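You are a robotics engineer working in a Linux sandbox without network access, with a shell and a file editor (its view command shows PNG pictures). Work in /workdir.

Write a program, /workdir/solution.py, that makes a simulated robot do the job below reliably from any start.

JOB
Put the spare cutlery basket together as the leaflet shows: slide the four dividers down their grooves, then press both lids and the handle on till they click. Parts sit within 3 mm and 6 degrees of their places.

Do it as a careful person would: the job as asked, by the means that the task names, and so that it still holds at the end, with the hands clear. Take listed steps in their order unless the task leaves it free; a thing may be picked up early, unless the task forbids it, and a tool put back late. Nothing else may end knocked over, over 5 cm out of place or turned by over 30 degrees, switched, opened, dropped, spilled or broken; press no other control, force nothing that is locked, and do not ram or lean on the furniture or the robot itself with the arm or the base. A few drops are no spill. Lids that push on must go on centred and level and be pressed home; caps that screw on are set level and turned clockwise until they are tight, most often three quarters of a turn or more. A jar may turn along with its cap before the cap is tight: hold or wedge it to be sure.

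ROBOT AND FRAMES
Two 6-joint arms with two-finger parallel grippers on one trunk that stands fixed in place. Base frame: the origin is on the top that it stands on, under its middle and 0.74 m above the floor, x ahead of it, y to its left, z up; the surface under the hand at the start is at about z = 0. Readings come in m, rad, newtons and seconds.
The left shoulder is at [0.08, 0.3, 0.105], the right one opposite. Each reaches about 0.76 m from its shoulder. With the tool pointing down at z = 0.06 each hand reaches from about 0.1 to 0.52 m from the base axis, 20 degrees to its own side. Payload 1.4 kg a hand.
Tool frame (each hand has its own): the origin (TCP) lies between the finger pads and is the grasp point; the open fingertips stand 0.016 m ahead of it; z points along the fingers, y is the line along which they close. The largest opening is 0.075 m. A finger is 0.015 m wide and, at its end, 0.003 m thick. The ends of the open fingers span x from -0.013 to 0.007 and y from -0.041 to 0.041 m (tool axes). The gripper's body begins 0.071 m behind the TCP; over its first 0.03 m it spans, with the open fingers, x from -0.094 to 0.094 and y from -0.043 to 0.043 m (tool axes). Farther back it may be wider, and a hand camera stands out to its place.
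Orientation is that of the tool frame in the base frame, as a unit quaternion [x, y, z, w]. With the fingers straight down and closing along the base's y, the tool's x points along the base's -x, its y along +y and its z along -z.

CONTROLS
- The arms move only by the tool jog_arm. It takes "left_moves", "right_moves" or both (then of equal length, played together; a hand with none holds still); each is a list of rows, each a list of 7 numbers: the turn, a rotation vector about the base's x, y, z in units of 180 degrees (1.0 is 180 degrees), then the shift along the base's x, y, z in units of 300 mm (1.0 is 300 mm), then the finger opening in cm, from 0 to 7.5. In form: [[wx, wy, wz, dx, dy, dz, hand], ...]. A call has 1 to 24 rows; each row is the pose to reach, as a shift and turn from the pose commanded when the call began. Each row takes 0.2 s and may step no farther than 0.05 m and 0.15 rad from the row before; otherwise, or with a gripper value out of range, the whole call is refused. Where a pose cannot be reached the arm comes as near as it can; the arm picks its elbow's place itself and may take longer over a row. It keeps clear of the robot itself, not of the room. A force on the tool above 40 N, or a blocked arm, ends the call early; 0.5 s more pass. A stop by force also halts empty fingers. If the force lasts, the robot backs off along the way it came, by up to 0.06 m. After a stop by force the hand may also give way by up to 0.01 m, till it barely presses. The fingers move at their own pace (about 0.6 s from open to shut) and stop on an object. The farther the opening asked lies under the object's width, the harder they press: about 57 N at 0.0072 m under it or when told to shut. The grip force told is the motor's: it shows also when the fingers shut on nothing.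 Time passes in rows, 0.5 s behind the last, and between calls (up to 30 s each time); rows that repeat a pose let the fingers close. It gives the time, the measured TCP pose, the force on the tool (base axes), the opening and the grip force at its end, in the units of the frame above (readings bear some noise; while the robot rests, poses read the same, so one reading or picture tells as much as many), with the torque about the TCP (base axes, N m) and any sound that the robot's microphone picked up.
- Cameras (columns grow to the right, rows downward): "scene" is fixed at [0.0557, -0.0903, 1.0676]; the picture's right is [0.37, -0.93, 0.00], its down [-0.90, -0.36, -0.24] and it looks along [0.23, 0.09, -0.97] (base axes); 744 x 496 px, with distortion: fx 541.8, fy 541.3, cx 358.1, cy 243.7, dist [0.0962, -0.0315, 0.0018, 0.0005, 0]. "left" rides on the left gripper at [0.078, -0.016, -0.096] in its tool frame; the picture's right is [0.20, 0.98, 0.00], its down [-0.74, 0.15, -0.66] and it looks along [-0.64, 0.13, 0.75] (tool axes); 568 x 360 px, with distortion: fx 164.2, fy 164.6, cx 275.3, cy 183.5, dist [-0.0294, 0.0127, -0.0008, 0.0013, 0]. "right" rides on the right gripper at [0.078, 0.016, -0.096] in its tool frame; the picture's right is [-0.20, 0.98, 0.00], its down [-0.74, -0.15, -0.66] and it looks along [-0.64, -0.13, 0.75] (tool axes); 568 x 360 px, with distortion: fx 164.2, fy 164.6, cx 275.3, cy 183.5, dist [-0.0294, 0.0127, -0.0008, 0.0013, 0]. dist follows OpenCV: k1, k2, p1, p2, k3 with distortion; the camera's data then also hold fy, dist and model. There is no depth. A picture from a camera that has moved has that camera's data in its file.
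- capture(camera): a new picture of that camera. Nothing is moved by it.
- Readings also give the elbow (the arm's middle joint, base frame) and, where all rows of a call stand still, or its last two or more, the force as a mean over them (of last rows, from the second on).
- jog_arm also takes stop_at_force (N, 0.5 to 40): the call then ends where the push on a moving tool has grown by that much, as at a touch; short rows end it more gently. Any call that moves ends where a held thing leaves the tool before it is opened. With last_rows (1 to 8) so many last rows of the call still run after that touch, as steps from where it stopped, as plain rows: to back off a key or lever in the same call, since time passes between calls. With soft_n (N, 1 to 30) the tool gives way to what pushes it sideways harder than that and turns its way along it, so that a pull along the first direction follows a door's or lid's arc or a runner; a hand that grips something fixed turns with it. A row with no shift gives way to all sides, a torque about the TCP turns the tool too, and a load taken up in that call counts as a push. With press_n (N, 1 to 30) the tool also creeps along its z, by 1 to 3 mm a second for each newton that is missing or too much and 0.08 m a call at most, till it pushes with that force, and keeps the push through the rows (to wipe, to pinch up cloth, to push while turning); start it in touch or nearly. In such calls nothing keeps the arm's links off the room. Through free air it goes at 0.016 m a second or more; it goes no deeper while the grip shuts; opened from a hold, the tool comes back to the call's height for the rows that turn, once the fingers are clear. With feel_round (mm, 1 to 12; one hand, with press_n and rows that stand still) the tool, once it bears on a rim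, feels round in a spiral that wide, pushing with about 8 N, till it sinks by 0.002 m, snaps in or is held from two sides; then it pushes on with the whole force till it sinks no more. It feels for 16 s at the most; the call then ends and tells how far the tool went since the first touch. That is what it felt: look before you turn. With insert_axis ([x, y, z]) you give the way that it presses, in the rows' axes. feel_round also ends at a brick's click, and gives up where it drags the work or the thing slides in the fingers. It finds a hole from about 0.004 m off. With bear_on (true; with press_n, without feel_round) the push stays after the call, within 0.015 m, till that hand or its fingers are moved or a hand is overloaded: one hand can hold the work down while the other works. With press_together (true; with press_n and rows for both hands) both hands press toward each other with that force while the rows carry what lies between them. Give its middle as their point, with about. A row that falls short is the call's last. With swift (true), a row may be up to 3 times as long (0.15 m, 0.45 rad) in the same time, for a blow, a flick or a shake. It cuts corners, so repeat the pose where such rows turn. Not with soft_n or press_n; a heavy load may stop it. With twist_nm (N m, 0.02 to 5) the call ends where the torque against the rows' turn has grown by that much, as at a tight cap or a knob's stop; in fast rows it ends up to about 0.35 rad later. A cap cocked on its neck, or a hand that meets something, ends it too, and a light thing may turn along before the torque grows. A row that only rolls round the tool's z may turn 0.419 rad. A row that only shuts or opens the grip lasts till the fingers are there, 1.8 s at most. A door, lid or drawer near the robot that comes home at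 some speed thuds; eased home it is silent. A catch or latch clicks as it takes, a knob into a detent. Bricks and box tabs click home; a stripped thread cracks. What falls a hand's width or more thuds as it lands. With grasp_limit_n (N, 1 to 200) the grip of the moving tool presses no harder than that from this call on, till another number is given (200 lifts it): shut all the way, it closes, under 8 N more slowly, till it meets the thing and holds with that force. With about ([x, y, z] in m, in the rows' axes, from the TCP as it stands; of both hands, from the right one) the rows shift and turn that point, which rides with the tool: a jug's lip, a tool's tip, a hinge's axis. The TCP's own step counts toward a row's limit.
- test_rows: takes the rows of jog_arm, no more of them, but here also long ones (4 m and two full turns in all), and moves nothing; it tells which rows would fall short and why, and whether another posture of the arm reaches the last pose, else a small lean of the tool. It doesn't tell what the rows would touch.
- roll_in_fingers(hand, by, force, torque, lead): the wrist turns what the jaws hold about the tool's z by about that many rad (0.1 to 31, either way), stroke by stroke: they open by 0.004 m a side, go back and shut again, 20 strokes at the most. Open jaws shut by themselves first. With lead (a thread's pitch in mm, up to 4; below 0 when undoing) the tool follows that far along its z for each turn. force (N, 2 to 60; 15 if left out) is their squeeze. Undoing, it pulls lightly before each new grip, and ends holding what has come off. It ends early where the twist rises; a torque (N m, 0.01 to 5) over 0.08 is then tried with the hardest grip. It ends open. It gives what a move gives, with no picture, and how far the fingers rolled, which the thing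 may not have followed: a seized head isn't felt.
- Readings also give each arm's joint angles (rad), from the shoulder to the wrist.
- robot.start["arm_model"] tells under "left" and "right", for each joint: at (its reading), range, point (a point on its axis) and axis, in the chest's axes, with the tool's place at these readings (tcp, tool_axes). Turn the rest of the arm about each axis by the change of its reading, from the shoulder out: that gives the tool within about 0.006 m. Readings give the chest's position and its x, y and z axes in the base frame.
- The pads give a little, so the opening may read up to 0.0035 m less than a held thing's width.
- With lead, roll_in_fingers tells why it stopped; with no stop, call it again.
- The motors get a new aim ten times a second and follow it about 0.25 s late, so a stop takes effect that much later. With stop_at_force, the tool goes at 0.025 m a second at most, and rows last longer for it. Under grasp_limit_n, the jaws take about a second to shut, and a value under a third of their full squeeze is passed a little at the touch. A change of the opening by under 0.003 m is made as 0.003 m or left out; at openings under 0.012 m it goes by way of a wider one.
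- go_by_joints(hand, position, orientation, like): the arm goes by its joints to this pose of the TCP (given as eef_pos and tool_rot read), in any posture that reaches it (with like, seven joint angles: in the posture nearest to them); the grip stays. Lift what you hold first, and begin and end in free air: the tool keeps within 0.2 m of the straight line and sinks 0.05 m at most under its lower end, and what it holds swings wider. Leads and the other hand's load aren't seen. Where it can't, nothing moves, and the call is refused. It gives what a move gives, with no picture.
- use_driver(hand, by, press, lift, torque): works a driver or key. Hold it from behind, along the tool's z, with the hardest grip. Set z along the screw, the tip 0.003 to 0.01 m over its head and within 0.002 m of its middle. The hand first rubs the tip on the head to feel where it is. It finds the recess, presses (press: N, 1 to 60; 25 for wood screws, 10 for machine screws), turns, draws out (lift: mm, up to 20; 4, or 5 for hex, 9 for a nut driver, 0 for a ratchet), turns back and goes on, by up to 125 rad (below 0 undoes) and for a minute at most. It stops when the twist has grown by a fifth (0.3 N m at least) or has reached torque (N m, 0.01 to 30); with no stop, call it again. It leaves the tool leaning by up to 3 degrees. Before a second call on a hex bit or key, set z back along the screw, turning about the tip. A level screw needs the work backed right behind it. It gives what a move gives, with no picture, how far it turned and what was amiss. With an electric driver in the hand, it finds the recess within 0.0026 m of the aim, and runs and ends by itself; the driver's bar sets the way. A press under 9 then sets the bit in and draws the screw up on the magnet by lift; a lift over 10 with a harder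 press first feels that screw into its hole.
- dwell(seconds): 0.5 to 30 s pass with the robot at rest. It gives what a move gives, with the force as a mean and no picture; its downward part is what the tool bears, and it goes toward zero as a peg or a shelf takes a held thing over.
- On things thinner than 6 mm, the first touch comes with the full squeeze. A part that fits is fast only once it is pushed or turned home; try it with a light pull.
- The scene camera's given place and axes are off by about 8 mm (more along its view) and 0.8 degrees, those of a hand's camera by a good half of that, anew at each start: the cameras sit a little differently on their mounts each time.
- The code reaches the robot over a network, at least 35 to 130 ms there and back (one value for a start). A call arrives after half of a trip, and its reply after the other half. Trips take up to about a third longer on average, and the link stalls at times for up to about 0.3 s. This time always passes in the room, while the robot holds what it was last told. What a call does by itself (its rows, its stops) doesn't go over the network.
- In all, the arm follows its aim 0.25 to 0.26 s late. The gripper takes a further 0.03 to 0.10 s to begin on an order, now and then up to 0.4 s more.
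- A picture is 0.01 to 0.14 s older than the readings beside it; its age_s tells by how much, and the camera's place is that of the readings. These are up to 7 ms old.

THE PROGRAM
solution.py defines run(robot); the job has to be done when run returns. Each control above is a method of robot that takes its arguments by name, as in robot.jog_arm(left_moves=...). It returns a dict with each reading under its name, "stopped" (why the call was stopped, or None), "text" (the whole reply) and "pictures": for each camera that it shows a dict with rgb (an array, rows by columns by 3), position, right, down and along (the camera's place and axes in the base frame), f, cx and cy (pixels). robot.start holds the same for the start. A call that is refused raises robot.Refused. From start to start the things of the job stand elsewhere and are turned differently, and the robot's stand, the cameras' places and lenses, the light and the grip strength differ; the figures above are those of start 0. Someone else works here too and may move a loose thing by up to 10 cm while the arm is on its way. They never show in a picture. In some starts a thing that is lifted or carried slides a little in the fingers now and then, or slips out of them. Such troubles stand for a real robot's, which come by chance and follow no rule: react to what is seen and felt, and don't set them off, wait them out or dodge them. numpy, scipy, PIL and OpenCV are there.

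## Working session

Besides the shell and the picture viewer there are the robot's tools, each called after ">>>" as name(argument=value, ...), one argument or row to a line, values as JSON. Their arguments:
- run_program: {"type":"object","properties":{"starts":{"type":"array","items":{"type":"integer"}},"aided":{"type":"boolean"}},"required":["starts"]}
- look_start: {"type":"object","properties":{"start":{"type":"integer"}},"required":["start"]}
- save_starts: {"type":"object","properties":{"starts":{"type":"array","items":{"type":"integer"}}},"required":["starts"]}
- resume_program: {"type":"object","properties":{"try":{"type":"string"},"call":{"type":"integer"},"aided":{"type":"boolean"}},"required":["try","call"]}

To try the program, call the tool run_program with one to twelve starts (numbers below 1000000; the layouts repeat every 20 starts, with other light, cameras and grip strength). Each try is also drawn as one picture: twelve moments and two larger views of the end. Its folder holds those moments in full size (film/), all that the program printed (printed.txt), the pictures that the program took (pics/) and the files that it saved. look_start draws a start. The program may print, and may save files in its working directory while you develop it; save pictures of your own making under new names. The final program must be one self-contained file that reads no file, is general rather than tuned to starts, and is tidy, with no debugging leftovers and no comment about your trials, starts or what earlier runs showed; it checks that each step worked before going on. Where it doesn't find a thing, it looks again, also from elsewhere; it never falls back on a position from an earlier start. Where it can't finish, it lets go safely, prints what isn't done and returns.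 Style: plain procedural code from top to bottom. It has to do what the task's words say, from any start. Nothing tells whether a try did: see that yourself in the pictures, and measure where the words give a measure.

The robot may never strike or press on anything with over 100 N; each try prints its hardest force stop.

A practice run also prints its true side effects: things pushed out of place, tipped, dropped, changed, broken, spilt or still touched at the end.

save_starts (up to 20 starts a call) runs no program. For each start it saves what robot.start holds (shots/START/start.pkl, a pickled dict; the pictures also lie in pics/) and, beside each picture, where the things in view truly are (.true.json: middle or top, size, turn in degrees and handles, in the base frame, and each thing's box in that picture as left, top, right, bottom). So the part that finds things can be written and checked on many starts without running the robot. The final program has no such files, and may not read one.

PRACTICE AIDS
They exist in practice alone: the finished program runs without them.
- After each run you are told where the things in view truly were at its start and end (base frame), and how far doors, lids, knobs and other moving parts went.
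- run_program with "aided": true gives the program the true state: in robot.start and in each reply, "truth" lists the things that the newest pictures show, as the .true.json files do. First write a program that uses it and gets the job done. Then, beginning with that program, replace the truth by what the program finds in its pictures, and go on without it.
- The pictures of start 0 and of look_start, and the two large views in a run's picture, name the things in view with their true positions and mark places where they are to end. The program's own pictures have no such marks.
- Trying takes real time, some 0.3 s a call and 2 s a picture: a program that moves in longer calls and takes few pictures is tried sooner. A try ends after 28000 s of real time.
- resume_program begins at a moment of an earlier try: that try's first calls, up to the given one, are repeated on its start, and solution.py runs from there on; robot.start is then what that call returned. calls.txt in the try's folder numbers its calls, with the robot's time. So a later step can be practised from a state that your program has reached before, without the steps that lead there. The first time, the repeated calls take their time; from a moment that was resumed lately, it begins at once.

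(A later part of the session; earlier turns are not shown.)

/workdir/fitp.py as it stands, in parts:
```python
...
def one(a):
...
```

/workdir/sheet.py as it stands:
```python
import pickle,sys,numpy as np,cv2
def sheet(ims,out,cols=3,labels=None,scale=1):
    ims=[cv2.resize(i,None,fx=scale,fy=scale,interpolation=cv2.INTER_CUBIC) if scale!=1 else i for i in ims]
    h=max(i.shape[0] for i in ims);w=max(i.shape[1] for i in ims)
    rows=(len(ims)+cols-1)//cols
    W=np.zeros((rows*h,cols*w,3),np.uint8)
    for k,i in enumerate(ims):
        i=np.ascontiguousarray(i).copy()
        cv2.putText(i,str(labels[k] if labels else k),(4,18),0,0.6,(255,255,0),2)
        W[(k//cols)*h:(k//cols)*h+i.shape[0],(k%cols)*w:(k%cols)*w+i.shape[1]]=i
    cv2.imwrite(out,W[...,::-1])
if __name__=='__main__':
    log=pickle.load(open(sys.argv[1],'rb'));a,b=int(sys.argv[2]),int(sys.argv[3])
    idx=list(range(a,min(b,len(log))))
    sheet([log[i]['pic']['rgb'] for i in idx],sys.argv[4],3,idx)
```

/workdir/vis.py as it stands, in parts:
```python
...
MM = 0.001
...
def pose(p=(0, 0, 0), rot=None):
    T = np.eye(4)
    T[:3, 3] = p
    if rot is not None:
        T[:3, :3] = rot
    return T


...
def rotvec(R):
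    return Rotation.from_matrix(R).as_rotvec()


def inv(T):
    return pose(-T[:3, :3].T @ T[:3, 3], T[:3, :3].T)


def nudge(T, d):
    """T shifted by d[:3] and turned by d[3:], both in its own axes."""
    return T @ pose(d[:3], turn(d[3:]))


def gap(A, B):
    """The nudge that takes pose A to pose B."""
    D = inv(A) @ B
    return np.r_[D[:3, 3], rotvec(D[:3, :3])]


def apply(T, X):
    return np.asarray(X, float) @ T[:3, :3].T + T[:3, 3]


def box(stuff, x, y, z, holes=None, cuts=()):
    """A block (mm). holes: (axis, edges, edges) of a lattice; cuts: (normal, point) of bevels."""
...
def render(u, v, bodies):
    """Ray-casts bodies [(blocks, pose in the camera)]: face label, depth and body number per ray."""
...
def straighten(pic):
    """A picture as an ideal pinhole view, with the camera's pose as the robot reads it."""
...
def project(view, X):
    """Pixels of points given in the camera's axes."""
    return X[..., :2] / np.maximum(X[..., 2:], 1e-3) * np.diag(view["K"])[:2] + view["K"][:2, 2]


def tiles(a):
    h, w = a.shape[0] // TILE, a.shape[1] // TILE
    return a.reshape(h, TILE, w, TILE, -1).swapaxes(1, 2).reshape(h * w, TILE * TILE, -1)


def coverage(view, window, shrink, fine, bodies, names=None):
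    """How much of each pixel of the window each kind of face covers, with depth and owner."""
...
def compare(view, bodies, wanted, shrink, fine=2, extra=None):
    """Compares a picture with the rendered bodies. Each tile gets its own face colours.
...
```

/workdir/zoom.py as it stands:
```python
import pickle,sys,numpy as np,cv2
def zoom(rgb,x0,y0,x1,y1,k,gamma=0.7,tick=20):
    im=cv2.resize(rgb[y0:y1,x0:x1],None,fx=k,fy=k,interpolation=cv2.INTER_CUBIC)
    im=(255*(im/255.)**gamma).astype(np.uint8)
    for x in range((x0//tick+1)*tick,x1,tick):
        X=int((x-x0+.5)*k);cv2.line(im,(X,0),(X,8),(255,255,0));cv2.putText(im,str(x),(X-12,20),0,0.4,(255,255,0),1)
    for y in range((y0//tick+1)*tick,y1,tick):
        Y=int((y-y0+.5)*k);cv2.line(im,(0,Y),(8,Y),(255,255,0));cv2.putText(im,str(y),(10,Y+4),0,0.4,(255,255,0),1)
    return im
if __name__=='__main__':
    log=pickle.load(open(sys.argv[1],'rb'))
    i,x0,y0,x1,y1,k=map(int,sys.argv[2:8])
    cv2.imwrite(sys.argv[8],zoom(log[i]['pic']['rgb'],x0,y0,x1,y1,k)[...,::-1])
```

View /workdir/v/a.png

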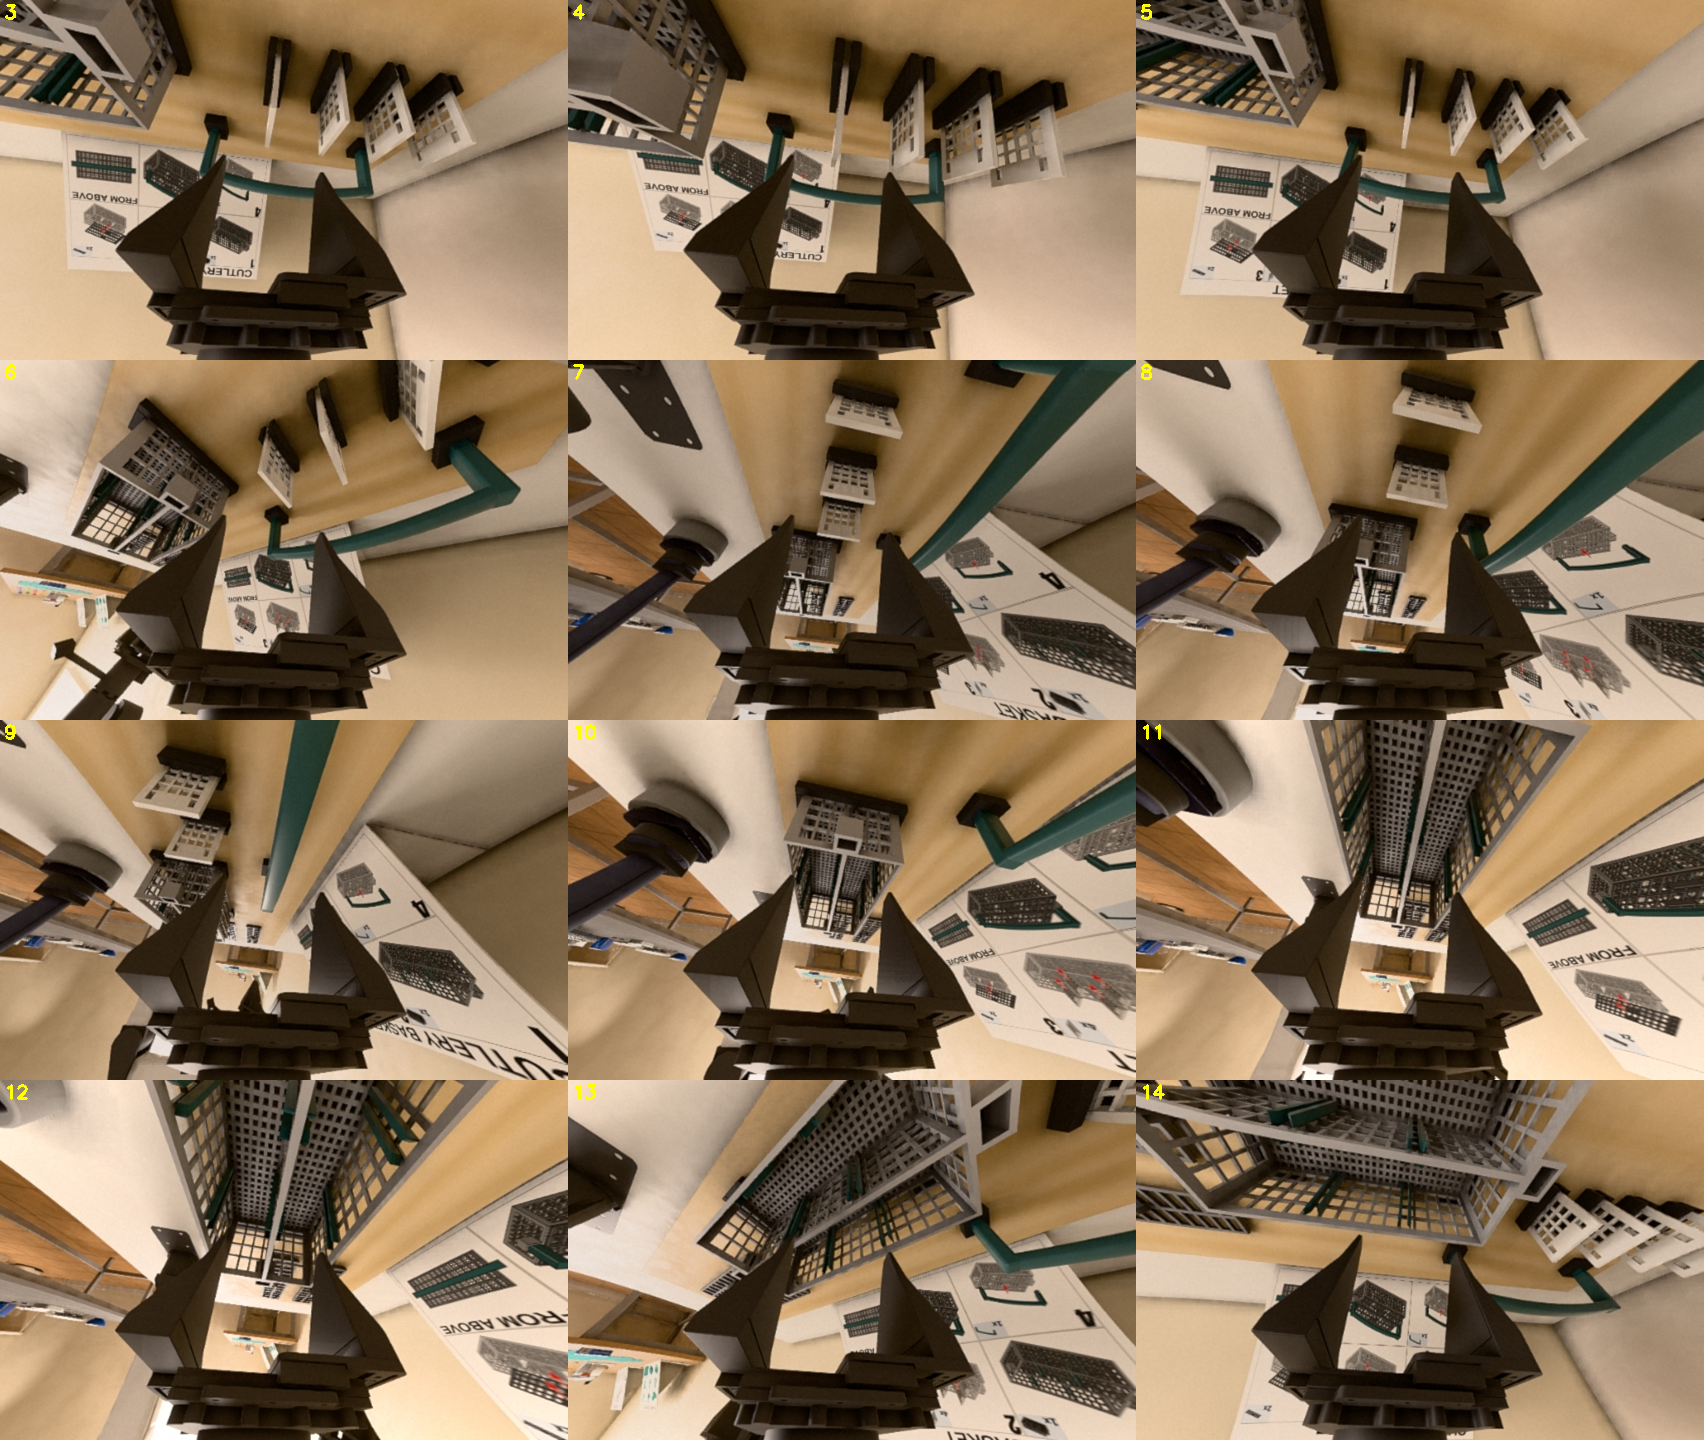

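View /workdir/v/c.png

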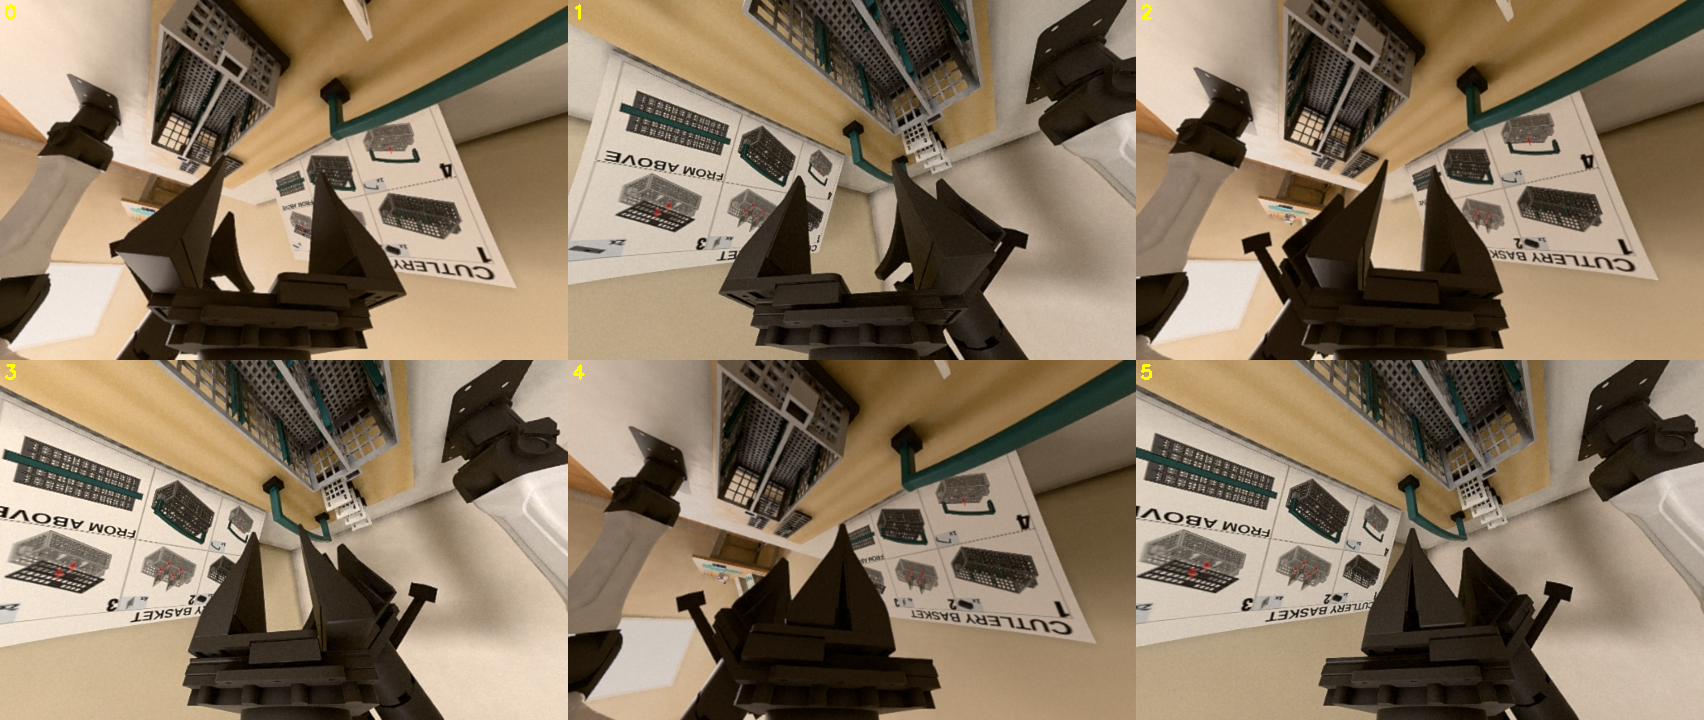

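```bash
cd /workdir && cat > fing0.py <<'E'
import pickle
from vis import *
from zoom import zoom
from sheet import sheet
np.set_printoptions(precision=2,suppress=True,linewidth=200)
ims=[]
for s in range(20):
    st=pickle.load(open(f'shots/{s}/start.pkl','rb'))
    for h in('left',):
        v=straighten(st['pictures'][h]);T=pose(st[h+'_eef_pos'],Rotation.from_quat(st[h+'_tool_rot']).as_matrix())
        X=inv(T)@v['read'];print(s,h,X[:3,3]*1e3,np.degrees(rotvec(X[:3,:3])),np.diag(v['K'])[:2],v['K'][:2,2])
        ims.append(np.uint8(np.clip(v['image'],0,255))[110:330,100:440])
sheet(ims,'v/a.png',5)
log=pickle.load(open('runs/006_start4/log.pkl','rb'))
ims=[zoom(np.uint8(np.clip(straighten(log[i]['pic'])['image'],0,255)),100,140,440,360,2.6,0.45) for i in(0,2,4,6)]
sheet(ims,'v/b.png',2)
print([log[i]['r']['left_finger_gap'] for i in range(8)])
E
python3 fing0.py
```

```text
0 left [ 77.95 -15.69 -97.14] [-34.38 -27.91  74.62] [164.2 164.6] [275.3 183.5]
1 left [ 77.74 -15.99 -96.92] [-34.44 -27.95  74.64] [164.2 164.6] [275.3 183.5]
2 left [ 78.79 -16.88 -97.09] [-34.37 -28.03  74.71] [164.2 164.6] [275.3 183.5]
3 left [ 78.29 -15.45 -96.84] [-34.31 -28.14  74.69] [164.2 164.6] [275.3 183.5]
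4 left [ 79.03 -16.34 -96.85] [-34.45 -27.97  74.68] [164.2 164.6] [275.3 183.5]
5 left [ 78.99 -16.72 -96.88] [-34.3  -27.92  74.76] [164.2 164.6] [275.3 183.5]
6 left [ 78.56 -16.49 -96.94] [-34.37 -27.94  74.74] [164.2 164.6] [275.3 183.5]
7 left [ 77.79 -16.54 -97.  ] [-34.35 -28.04  74.65] [164.2 164.6] [275.3 183.5]
8 left [ 77.45 -15.88 -96.9 ] [-34.5  -27.93  74.72] [164.2 164.6] [275.3 183.5]
9 left [ 77.85 -16.59 -96.76] [-34.48 -27.96  74.73] [164.2 164.6] [275.3 183.5]
10 left [ 78.05 -16.79 -96.9 ] [-34.35 -27.9   74.72] [164.2 164.6] [275.3 183.5]
11 left [ 78.95 -16.49 -96.99] [-34.47 -27.94  74.68] [164.2 164.6] [275.3 183.5]
12 left [ 79.01 -16.01 -97.13] [-34.34 -28.01  74.74] [164.2 164.6] [275.3 183.5]
13 left [ 77.66 -15.89 -97.17] [-34.34 -27.93  74.67] [164.2 164.6] [275.3 183.5]
14 left [ 78.65 -16.69 -96.61] [-34.45 -28.02  74.67] [164.2 164.6] [275.3 183.5]
15 left [ 78.45 -16.09 -96.79] [-34.47 -27.81  74.62] [164.2 164.6] [275.3 183.5]
16 left [ 78.46 -15.39 -96.81] [-34.41 -27.96  74.67] [164.2 164.6] [275.3 183.5]
17 left [ 78.15 -16.88 -96.71] [-34.34 -27.89  74.7 ] [164.2 164.6] [275.3 183.5]
18 left [ 78.24 -16.69 -96.8 ] [-34.34 -27.86  74.68] [164.2 164.6] [275.3 183.5]
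19 left [ 78.64 -15.59 -96.87] [-34.48 -27.95  74.65] [164.2 164.6] [275.3 183.5]
[0.0751, 0.0751, 0.0348, 0.0348, 0.0, 0.0, 0.02, 0.02]
```

View /workdir/v/a.png

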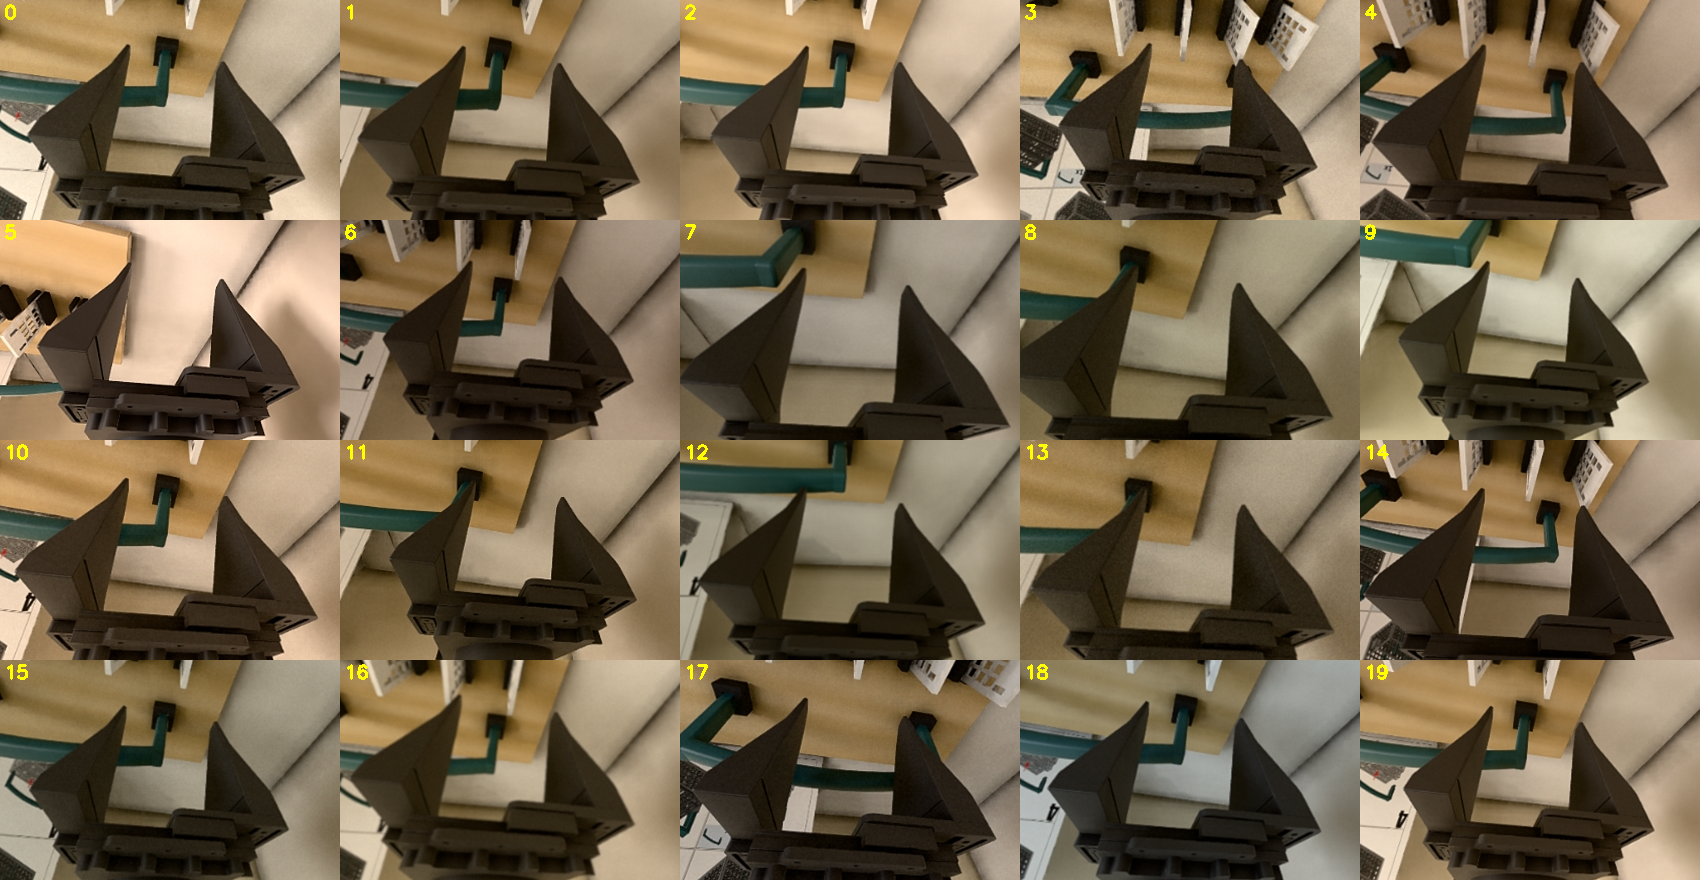

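View /workdir/v/b.png

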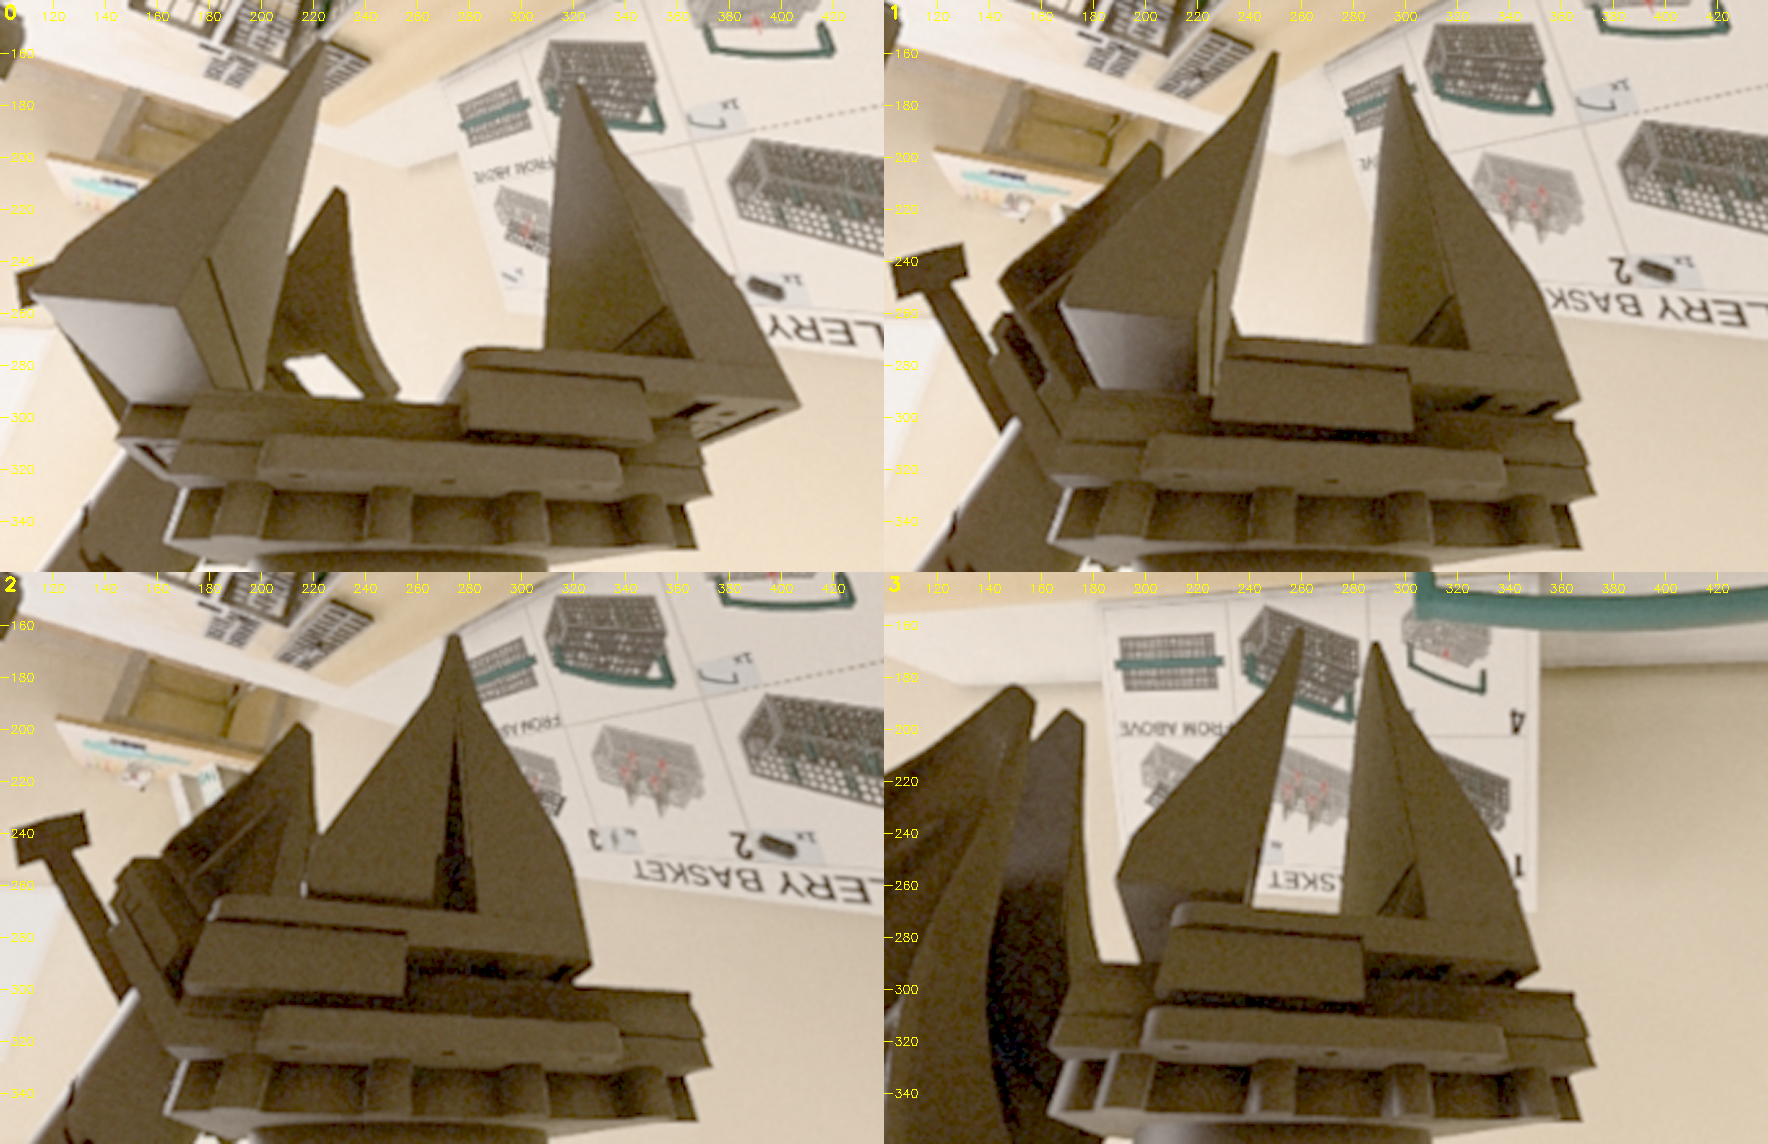

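```bash
cd /workdir && cat > fing1.py <<'E'
import pickle
from vis import *
from scipy.optimize import least_squares
np.set_printoptions(precision=1,suppress=True,linewidth=200)
log=pickle.load(open('runs/006_start4/log.pkl','rb'))
v=straighten(log[0]['pic']);r=log[0]['r']
X=inv(pose(r['left_eef_pos'],Rotation.from_quat(r['left_tool_rot']).as_matrix()))@v['read']
print(X[:3,3]*1e3)
G=[75.1,34.8,20,0]
pts={'tipL':(-1,[(223,156),(250,160),(259,162),(273,164)]),'kneeL':(-1,[(206,179),(238,185),(250,186),(266,188)]),'shL':(-1,[(125,234),(180,240),(197,240),(224,241)]),
'baseL':(-1,[(111,252),(168,256),(189,258),(216,260)]),'inbaseL':(-1,[(168,257),(221,261),(240,263),(266,264)]),'slotL':(-1,[(180,239),(226,243)]),
'tipR':(1,[(322,172),(298,167),(288,167),(275,164)]),'kneeR':(1,[(336,196),(309,192),(297,191),(283,189)]),'shR':(1,[(385,250),(350,245),(336,243),(318,240)]),'baseR':(1,[(407,295),(367,293),(351,292),(327,291)]),'inR':(1,[(366,277),(323,275),(307,273),(283,270)]),
'rackL':(1,[(279,276),(230,271),(212,269),(183,267)])}
for k,(s,px) in pts.items():
    f=lambda p:np.concatenate([project(v,apply(inv(X),(p+[0,s*g/2,0])*MM))-u for g,u in zip(G,px)])
    o=least_squares(f,np.zeros(3));print(k,o.x,o.fun)
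E
python3 fing1.py; cat fitp.py
```

```text
[ 78.4 -16.7 -97.1]
tipL [ 7.2 -4.1  8.5] [-0.1 -0.3 -0.   0.3  0.7 -0.1 -0.5  0.1]
kneeL [  6.1  -8.1 -18.7] [-0.3  0.4  0.5 -0.7  0.2  0.  -0.4  0.3]
shL [ 10.9 -25.2 -61.3] [ 0.  -0.9 -0.5 -1.4  1.4  0.5 -0.9  2. ]
baseL [  8.8 -26.7 -67.8] [-0.4 -0.7  0.9  0.3  0.1  0.1 -0.6  0.3]
inbaseL [  9.5  -6.8 -68.1] [-0.4 -0.6  0.8  0.1  0.6 -0.3 -0.9  0.8]
slotL [  4.4  -7.3 -57.9] [ 0.  -0.3 -0.   0.3]
tipR [ 9.7 -2.4  5.7] [ 0.2  0.  -0.5  0.8  0.1 -0.8  0.2 -0. ]
kneeR [  7.5   3.2 -17.8] [ 0.1  0.5 -0.8  0.3  0.6 -0.3  0.  -0.5]
shR [  9.3  19.  -54.6] [ 0.1 -1.3 -0.1 -0.2  0.4  0.3 -0.4  1.2]
baseR [  7.   20.1 -75. ] [ 0.5  0.8 -0.8 -0.  -0.7 -0.1  0.9 -0.6]
inR [  9.3   0.9 -69.8] [ 0.1  0.6  0.1 -1.  -0.5 -0.3  0.3  0.7]
rackL [  7.2 -37.8 -70.7] [ 0.5 -1.  -0.   0.  -1.2  0.5  0.8  0.4]
import os; os.environ['OMP_NUM_THREADS']='1';os.environ['OPENBLAS_NUM_THREADS']='1'
import pickle,time,sys
from vis import *
from multiprocessing import Pool
cv2.setNumThreads(1)
G={}
def one(a):
    i,T,p,keys,sh=a
    view=G['views'][i];mk=G['mk']
    bodies=lambda p:mk(p,i,T)
    def extra(window,names,busy,colours,use):
        out=[]
        for k in keys:
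            c=[]
            for s in(-1,1):
                q=dict(p);q[k]+=s*0.25
                c.append(tiles(coverage(view,window,sh,2,bodies(q),names)[0])[busy])
            out.append((c[1]-c[0])@colours*use/0.5)
        return out
    return compare(view,bodies(p),list(range(len(T))),sh,2,extra if keys else None)
def fit(views,Ts,mk,p,keys,levels,over=1.0,damp=1.):
    G['views']=views;G['mk']=mk
    with Pool(2) as pool:
      for sh in levels:
        ids=list(Ts);res=pool.map(one,[(i,Ts[i],p,keys,sh) for i in ids],1)
        off=np.cumsum([0]+[6*len(Ts[i]) for i in ids]);n=off[-1]+len(keys);Hm=np.zeros((n,n));g=np.zeros(n)
        for j,(h,gg,q) in enumerate(res):
            ix=np.r_[off[j]:off[j+1],off[-1]:n][:len(gg)]
            Hm[np.ix_(ix,ix)]+=h;g[ix]+=gg
        reg=np.r_[np.tile([1e4]*3+[1e2]*3,off[-1]//6),[damp]*len(keys)]
        d=np.linalg.solve(Hm+np.diag(reg),g)*over
        for j,i in enumerate(ids): Ts[i]=[nudge(T,d[off[j]+6*m:off[j]+6*m+6]) for m,T in enumerate(Ts[i])]
        for k,x in zip(keys,d[off[-1]:]): p[k]+=float(np.clip(x,-1,1))
        print(sh,'q',np.round([r[2][0,0] for r in res],2),flush=True)
        if keys: print('   ',{k:round(p[k],2) for k in keys},flush=True)
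    return Ts,p
```

```bash
cd /workdir && cat > fing2.py <<'E'
from fitp import *
from sheet import sheet
np.set_printoptions(precision=2,suppress=True,linewidth=200)
def taper(stuff,z,one,other):
    """A block that goes from one rectangle (x0, x1, y0, y1) at z[0] to another at z[1]."""
    both=np.array([one,other],float); cuts=[]
    for k in range(4):
        n,p=np.zeros(3),np.array([0,0,z[0]],float)
        n[k//2],n[2],p[k//2]=1,(one[k]-other[k])/(z[1]-z[0]),one[k]
        cuts.append((n if k%2 else -n,p))
    return box(stuff,(both[:,0].min()-.01,both[:,1].max()+.01),(both[:,2].min()-.01,both[:,3].max()+.01),z,cuts=cuts)
F=dict(z0=13,zk=-12,zs=-52,zb=-64,a0=3,b0=3,t0=2,ak=7,bk=9,tk=5.5,as_=12,bs=16,ts=22,ab=12,bb=18,tb=23,i0=0,ik=0,is_=2,ib=3)
def fingers(p,g):
    B=[]
    secs=[(p['z0'],p['a0'],p['b0'],p['i0'],p['t0']),(p['zk'],p['ak'],p['bk'],p['ik'],p['tk']),(p['zs'],p['as_'],p['bs'],p['is_'],p['ts']),(p['zb'],p['ab'],p['bb'],p['ib'],p['tb'])]
    for s in(-1,1):
        R=[(-b,a,*sorted((s*(g/2+i),s*(g/2+t)))) for z,a,b,i,t in secs]
        for k in range(3): B.append(taper(3,(secs[k+1][0],secs[k][0]),R[k+1],R[k]))
    return B
views={};gaps={};X0={}
def add(k,pic,r,h):
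    v=straighten(pic);T=pose(r[h+'_eef_pos'],Rotation.from_quat(r[h+'_tool_rot']).as_matrix())
    v['valid'][262:]=False
    views[k]=v;gaps[k]=r[h+'_finger_gap']*1e3;X0[k]=inv(T)@v['read']
for s in range(20):
    st=pickle.load(open(f'shots/{s}/start.pkl','rb'))
    for h in('left','right'): add((s,h),st['pictures'][h],st,h)
log=pickle.load(open('runs/006_start4/log.pkl','rb'))
for i in range(8): add((100+i,log[i]['h']),log[i]['pic'],log[i]['r'],log[i]['h'])
def job(a):
    k,X,p,keys,sh=a
    view=views[k]; bodies=lambda p:[(fingers(p,gaps[k]),inv(X))]
    def extra(window,names,busy,colours,use):
        out=[]
        for key in keys:
            c=[]
            for s in(-1,1):
                q=dict(p);q[key]+=s*0.25
                c.append(tiles(coverage(view,window,sh,2,bodies(q),names)[0])[busy])
            out.append((c[1]-c[0])@colours*use/0.5)
        return out
    return compare(view,bodies(p),[0],sh,2,extra if keys else None)
def adj(T):
    R,p=T[:3,:3],T[:3,3];A=np.zeros((6,6));A[:3,:3]=A[3:,3:]=R;A[:3,3:]=np.cross(p,R.T).T;return A
W=np.diag(1/np.r_[.0045,.0045,.007,[np.radians(.5)]*3]**2)
def run(Xs,p,keys,levels,over=1.3):
    grp=lambda k:(4,k[1]) if k[0]>=100 else k
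    gs=sorted({grp(k) for k in views})
    with Pool(2) as pool:
      for sh in levels:
        ids=list(views);res=pool.map(job,[(k,Xs[grp(k)],p,keys,sh) for k in ids],4)
        n=6*len(gs)+len(keys);H=np.zeros((n,n));g=np.zeros(n)
        for k,(h,gg,q) in zip(ids,res):
            j=gs.index(grp(k));A=np.eye(len(gg));A[:6,:6]=-adj(Xs[grp(k)])
            ix=np.r_[6*j:6*j+6,6*len(gs):n];H[np.ix_(ix,ix)]+=A.T@h@A*.1;g[ix]+=A.T@gg*.1*over
        for j,k in enumerate(gs):
            H[6*j:6*j+6,6*j:6*j+6]+=W;g[6*j:6*j+6]-=W@gap(X0[k],Xs[k])
        H[6*len(gs):,6*len(gs):]+=np.eye(len(keys))*1
        d=np.linalg.solve(H,g)
        for j,k in enumerate(gs): Xs[k]=nudge(Xs[k],d[6*j:6*j+6])
        for k,x in zip(keys,d[6*len(gs):]): p[k]+=float(np.clip(x,-2,2))
        print(sh,np.round([r[2][0,0] for r in res],2)[::3],{k:round(p[k],1) for k in keys},flush=True)
    return Xs,p
def show(Xs,p,ks,out):
    ims=[]
    for k in ks:
        v=views[k];K=v['K'];X=Xs[(4,k[1]) if k[0]>=100 else k]
        u=np.float32((100-.5+(np.arange(340*2)+.5)/2-K[0,2])/K[0,0]);w=np.float32((130-.5+(np.arange(170*2)+.5)/2-K[1,2])/K[1,1])
        lab=render(u,w,[(fingers(p,gaps[k]),inv(X))])[0]
        im=cv2.resize(np.uint8(255*np.clip(v['image'][130:300,100:440]/255,0,1)**.5),None,fx=2,fy=2)
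        e=(lab!=np.roll(lab,1,0))|(lab!=np.roll(lab,1,1));im[e]=(255,0,0);ims.append(im)
    sheet(ims,out,3,ks)
if __name__=='__main__':
    Xs=dict(X0);p=dict(F)
    Xs,p=run(Xs,p,[],[4]*5+[2]*2)
    Xs,p=run(Xs,p,list(F),[2]*4+[1]*5)
    pickle.dump((Xs,p),open('F1.pkl','wb'))
    E=np.array([gap(X0[k],Xs[k]) for k in X0 if k[0]<100]);E[:,:3]*=1e3;E[:,3:]*=57.3;print(E.mean(0),E.std(0))
    show(Xs,p,[(7,'left'),(9,'left'),(5,'left'),(7,'right'),(9,'right'),(14,'right'),(102,'left'),(103,'right'),(104,'left'),(105,'right'),(106,'left'),(107,'right')],'v/a.png')
E
time python3 fing2.py
```

```text
4 [0.41 0.33 0.28 0.39 0.43 0.53 0.47 0.47 0.56 0.54 0.47 0.63 0.55 0.47 0.5  0.42] {}
4 [0.56 0.49 0.51 0.45 0.51 0.62 0.52 0.6  0.67 0.63 0.49 0.66 0.63 0.61 0.63 0.55] {}
4 [0.62 0.53 0.59 0.56 0.57 0.63 0.56 0.62 0.7  0.62 0.5  0.66 0.66 0.65 0.67 0.69] {}
4 [0.62 0.55 0.61 0.66 0.6  0.61 0.58 0.62 0.73 0.62 0.51 0.64 0.67 0.66 0.67 0.78] {}
4 [0.66 0.61 0.66 0.67 0.63 0.61 0.6  0.63 0.73 0.61 0.52 0.63 0.66 0.65 0.66 0.79] {}
2 [0.44 0.49 0.51 0.6  0.54 0.41 0.47 0.45 0.62 0.36 0.39 0.46 0.42 0.54 0.57 0.81] {}
2 [0.54 0.53 0.55 0.63 0.57 0.45 0.52 0.46 0.67 0.47 0.41 0.53 0.47 0.57 0.6  0.84] {}
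2 [0.55 0.54 0.55 0.64 0.57 0.45 0.54 0.47 0.69 0.48 0.42 0.58 0.5  0.57 0.67 0.86] {'z0': 12.6, 'zk': -11.7, 'zs': -52.2, 'zb': -64.3, 'a0': 4.6, 'b0': 2.6, 't0': 2.9, 'ak': 7.6, 'bk': 9.9, 'tk': 5.7, 'as_': 11.7, 'bs': 17.9, 'ts': 21.6, 'ab': 11.8, 'bb': 18.9, 'tb': 22.9, 'i0': 0.0, 'ik': -0.7, 'is_': 2.1, 'ib': 3.6}
2 [0.57 0.61 0.6  0.68 0.62 0.52 0.62 0.53 0.75 0.53 0.45 0.64 0.57 0.62 0.72 0.88] {'z0': 12.2, 'zk': -11.8, 'zs': -52.2, 'zb': -64.5, 'a0': 5.9, 'b0': 1.9, 't0': 3.3, 'ak': 8.1, 'bk': 11.4, 'tk': 5.8, 'as_': 11.5, 'bs': 19.2, 'ts': 21.3, 'ab': 11.7, 'bb': 19.7, 'tb': 22.7, 'i0': -0.2, 'ik': -1.0, 'is_': 2.1, 'ib': 4.0}
2 [0.6  0.65 0.63 0.71 0.65 0.57 0.68 0.59 0.77 0.58 0.47 0.69 0.62 0.67 0.77 0.85] {'z0': 12.0, 'zk': -11.9, 'zs': -52.2, 'zb': -64.7, 'a0': 7.1, 'b0': 1.3, 't0': 3.2, 'ak': 8.4, 'bk': 12.7, 'tk': 6.0, 'as_': 11.4, 'bs': 21.0, 'ts': 21.0, 'ab': 11.6, 'bb': 21.0, 'tb': 22.7, 'i0': -0.3, 'ik': -1.2, 'is_': 2.2, 'ib': 4.2}
2 [0.61 0.67 0.64 0.72 0.66 0.61 0.7  0.61 0.78 0.62 0.49 0.71 0.63 0.68 0.76 0.86] {'z0': 11.8, 'zk': -12.0, 'zs': -52.2, 'zb': -64.8, 'a0': 7.8, 'b0': 1.1, 't0': 3.0, 'ak': 8.6, 'bk': 13.8, 'tk': 6.1, 'as_': 11.3, 'bs': 23.0, 'ts': 20.9, 'ab': 11.5, 'bb': 21.8, 'tb': 22.7, 'i0': -0.4, 'ik': -1.3, 'is_': 2.3, 'ib': 4.2}
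1 [0.45 0.48 0.46 0.45 0.48 0.44 0.52 0.39 0.57 0.42 0.29 0.49 0.46 0.46 0.54 0.6 ] {'z0': 11.7, 'zk': -12.2, 'zs': -52.3, 'zb': -64.8, 'a0': 8.5, 'b0': 1.0, 't0': 2.7, 'ak': 8.8, 'bk': 14.7, 'tk': 6.2, 'as_': 11.2, 'bs': 23.4, 'ts': 20.9, 'ab': 11.2, 'bb': 22.6, 'tb': 23.1, 'i0': -0.5, 'ik': -1.2, 'is_': 2.3, 'ib': 4.3}
1 [0.47 0.49 0.46 0.46 0.49 0.45 0.53 0.4  0.58 0.43 0.31 0.53 0.47 0.47 0.55 0.6 ] {'z0': 11.5, 'zk': -12.3, 'zs': -52.4, 'zb': -64.8, 'a0': 9.0, 'b0': 1.0, 't0': 2.5, 'ak': 9.0, 'bk': 15.6, 'tk': 6.2, 'as_': 11.1, 'bs': 23.7, 'ts': 20.9, 'ab': 11.0, 'bb': 23.3, 'tb': 23.3, 'i0': -0.6, 'ik': -1.1, 'is_': 2.4, 'ib': 4.3}
1 [0.47 0.49 0.47 0.47 0.5  0.46 0.54 0.4  0.57 0.43 0.31 0.55 0.48 0.48 0.53 0.58] {'z0': 11.5, 'zk': -12.5, 'zs': -52.4, 'zb': -64.7, 'a0': 9.2, 'b0': 1.0, 't0': 2.3, 'ak': 9.0, 'bk': 16.5, 'tk': 6.3, 'as_': 11.0, 'bs': 24.0, 'ts': 20.9, 'ab': 10.9, 'bb': 23.7, 'tb': 23.4, 'i0': -0.6, 'ik': -0.9, 'is_': 2.4, 'ib': 4.3}
1 [0.48 0.5  0.47 0.47 0.5  0.47 0.54 0.4  0.58 0.44 0.32 0.56 0.49 0.48 0.53 0.57] {'z0': 11.4, 'zk': -12.6, 'zs': -52.4, 'zb': -64.7, 'a0': 9.5, 'b0': 1.0, 't0': 2.2, 'ak': 9.1, 'bk': 17.4, 'tk': 6.3, 'as_': 10.9, 'bs': 24.4, 'ts': 21.0, 'ab': 10.8, 'bb': 24.3, 'tb': 23.4, 'i0': -0.6, 'ik': -0.9, 'is_': 2.4, 'ib': 4.4}
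1 [0.47 0.51 0.47 0.48 0.51 0.48 0.55 0.4  0.59 0.44 0.33 0.56 0.49 0.49 0.53 0.57] {'z0': 11.3, 'zk': -12.8, 'zs': -52.4, 'zb': -64.7, 'a0': 9.6, 'b0': 1.0, 't0': 2.2, 'ak': 9.2, 'bk': 18.2, 'tk': 6.3, 'as_': 10.8, 'bs': 24.7, 'ts': 21.1, 'ab': 10.7, 'bb': 25.0, 'tb': 23.5, 'i0': -0.7, 'ik': -0.8, 'is_': 2.4, 'ib': 4.4}
[ 0.7   0.42 -1.28 -0.02  0.1   0.09] [3.37 3.96 5.5  1.02 1.07 0.77]
real	3m41.651s
user	6m56.904s
sys	0m6.840s
```

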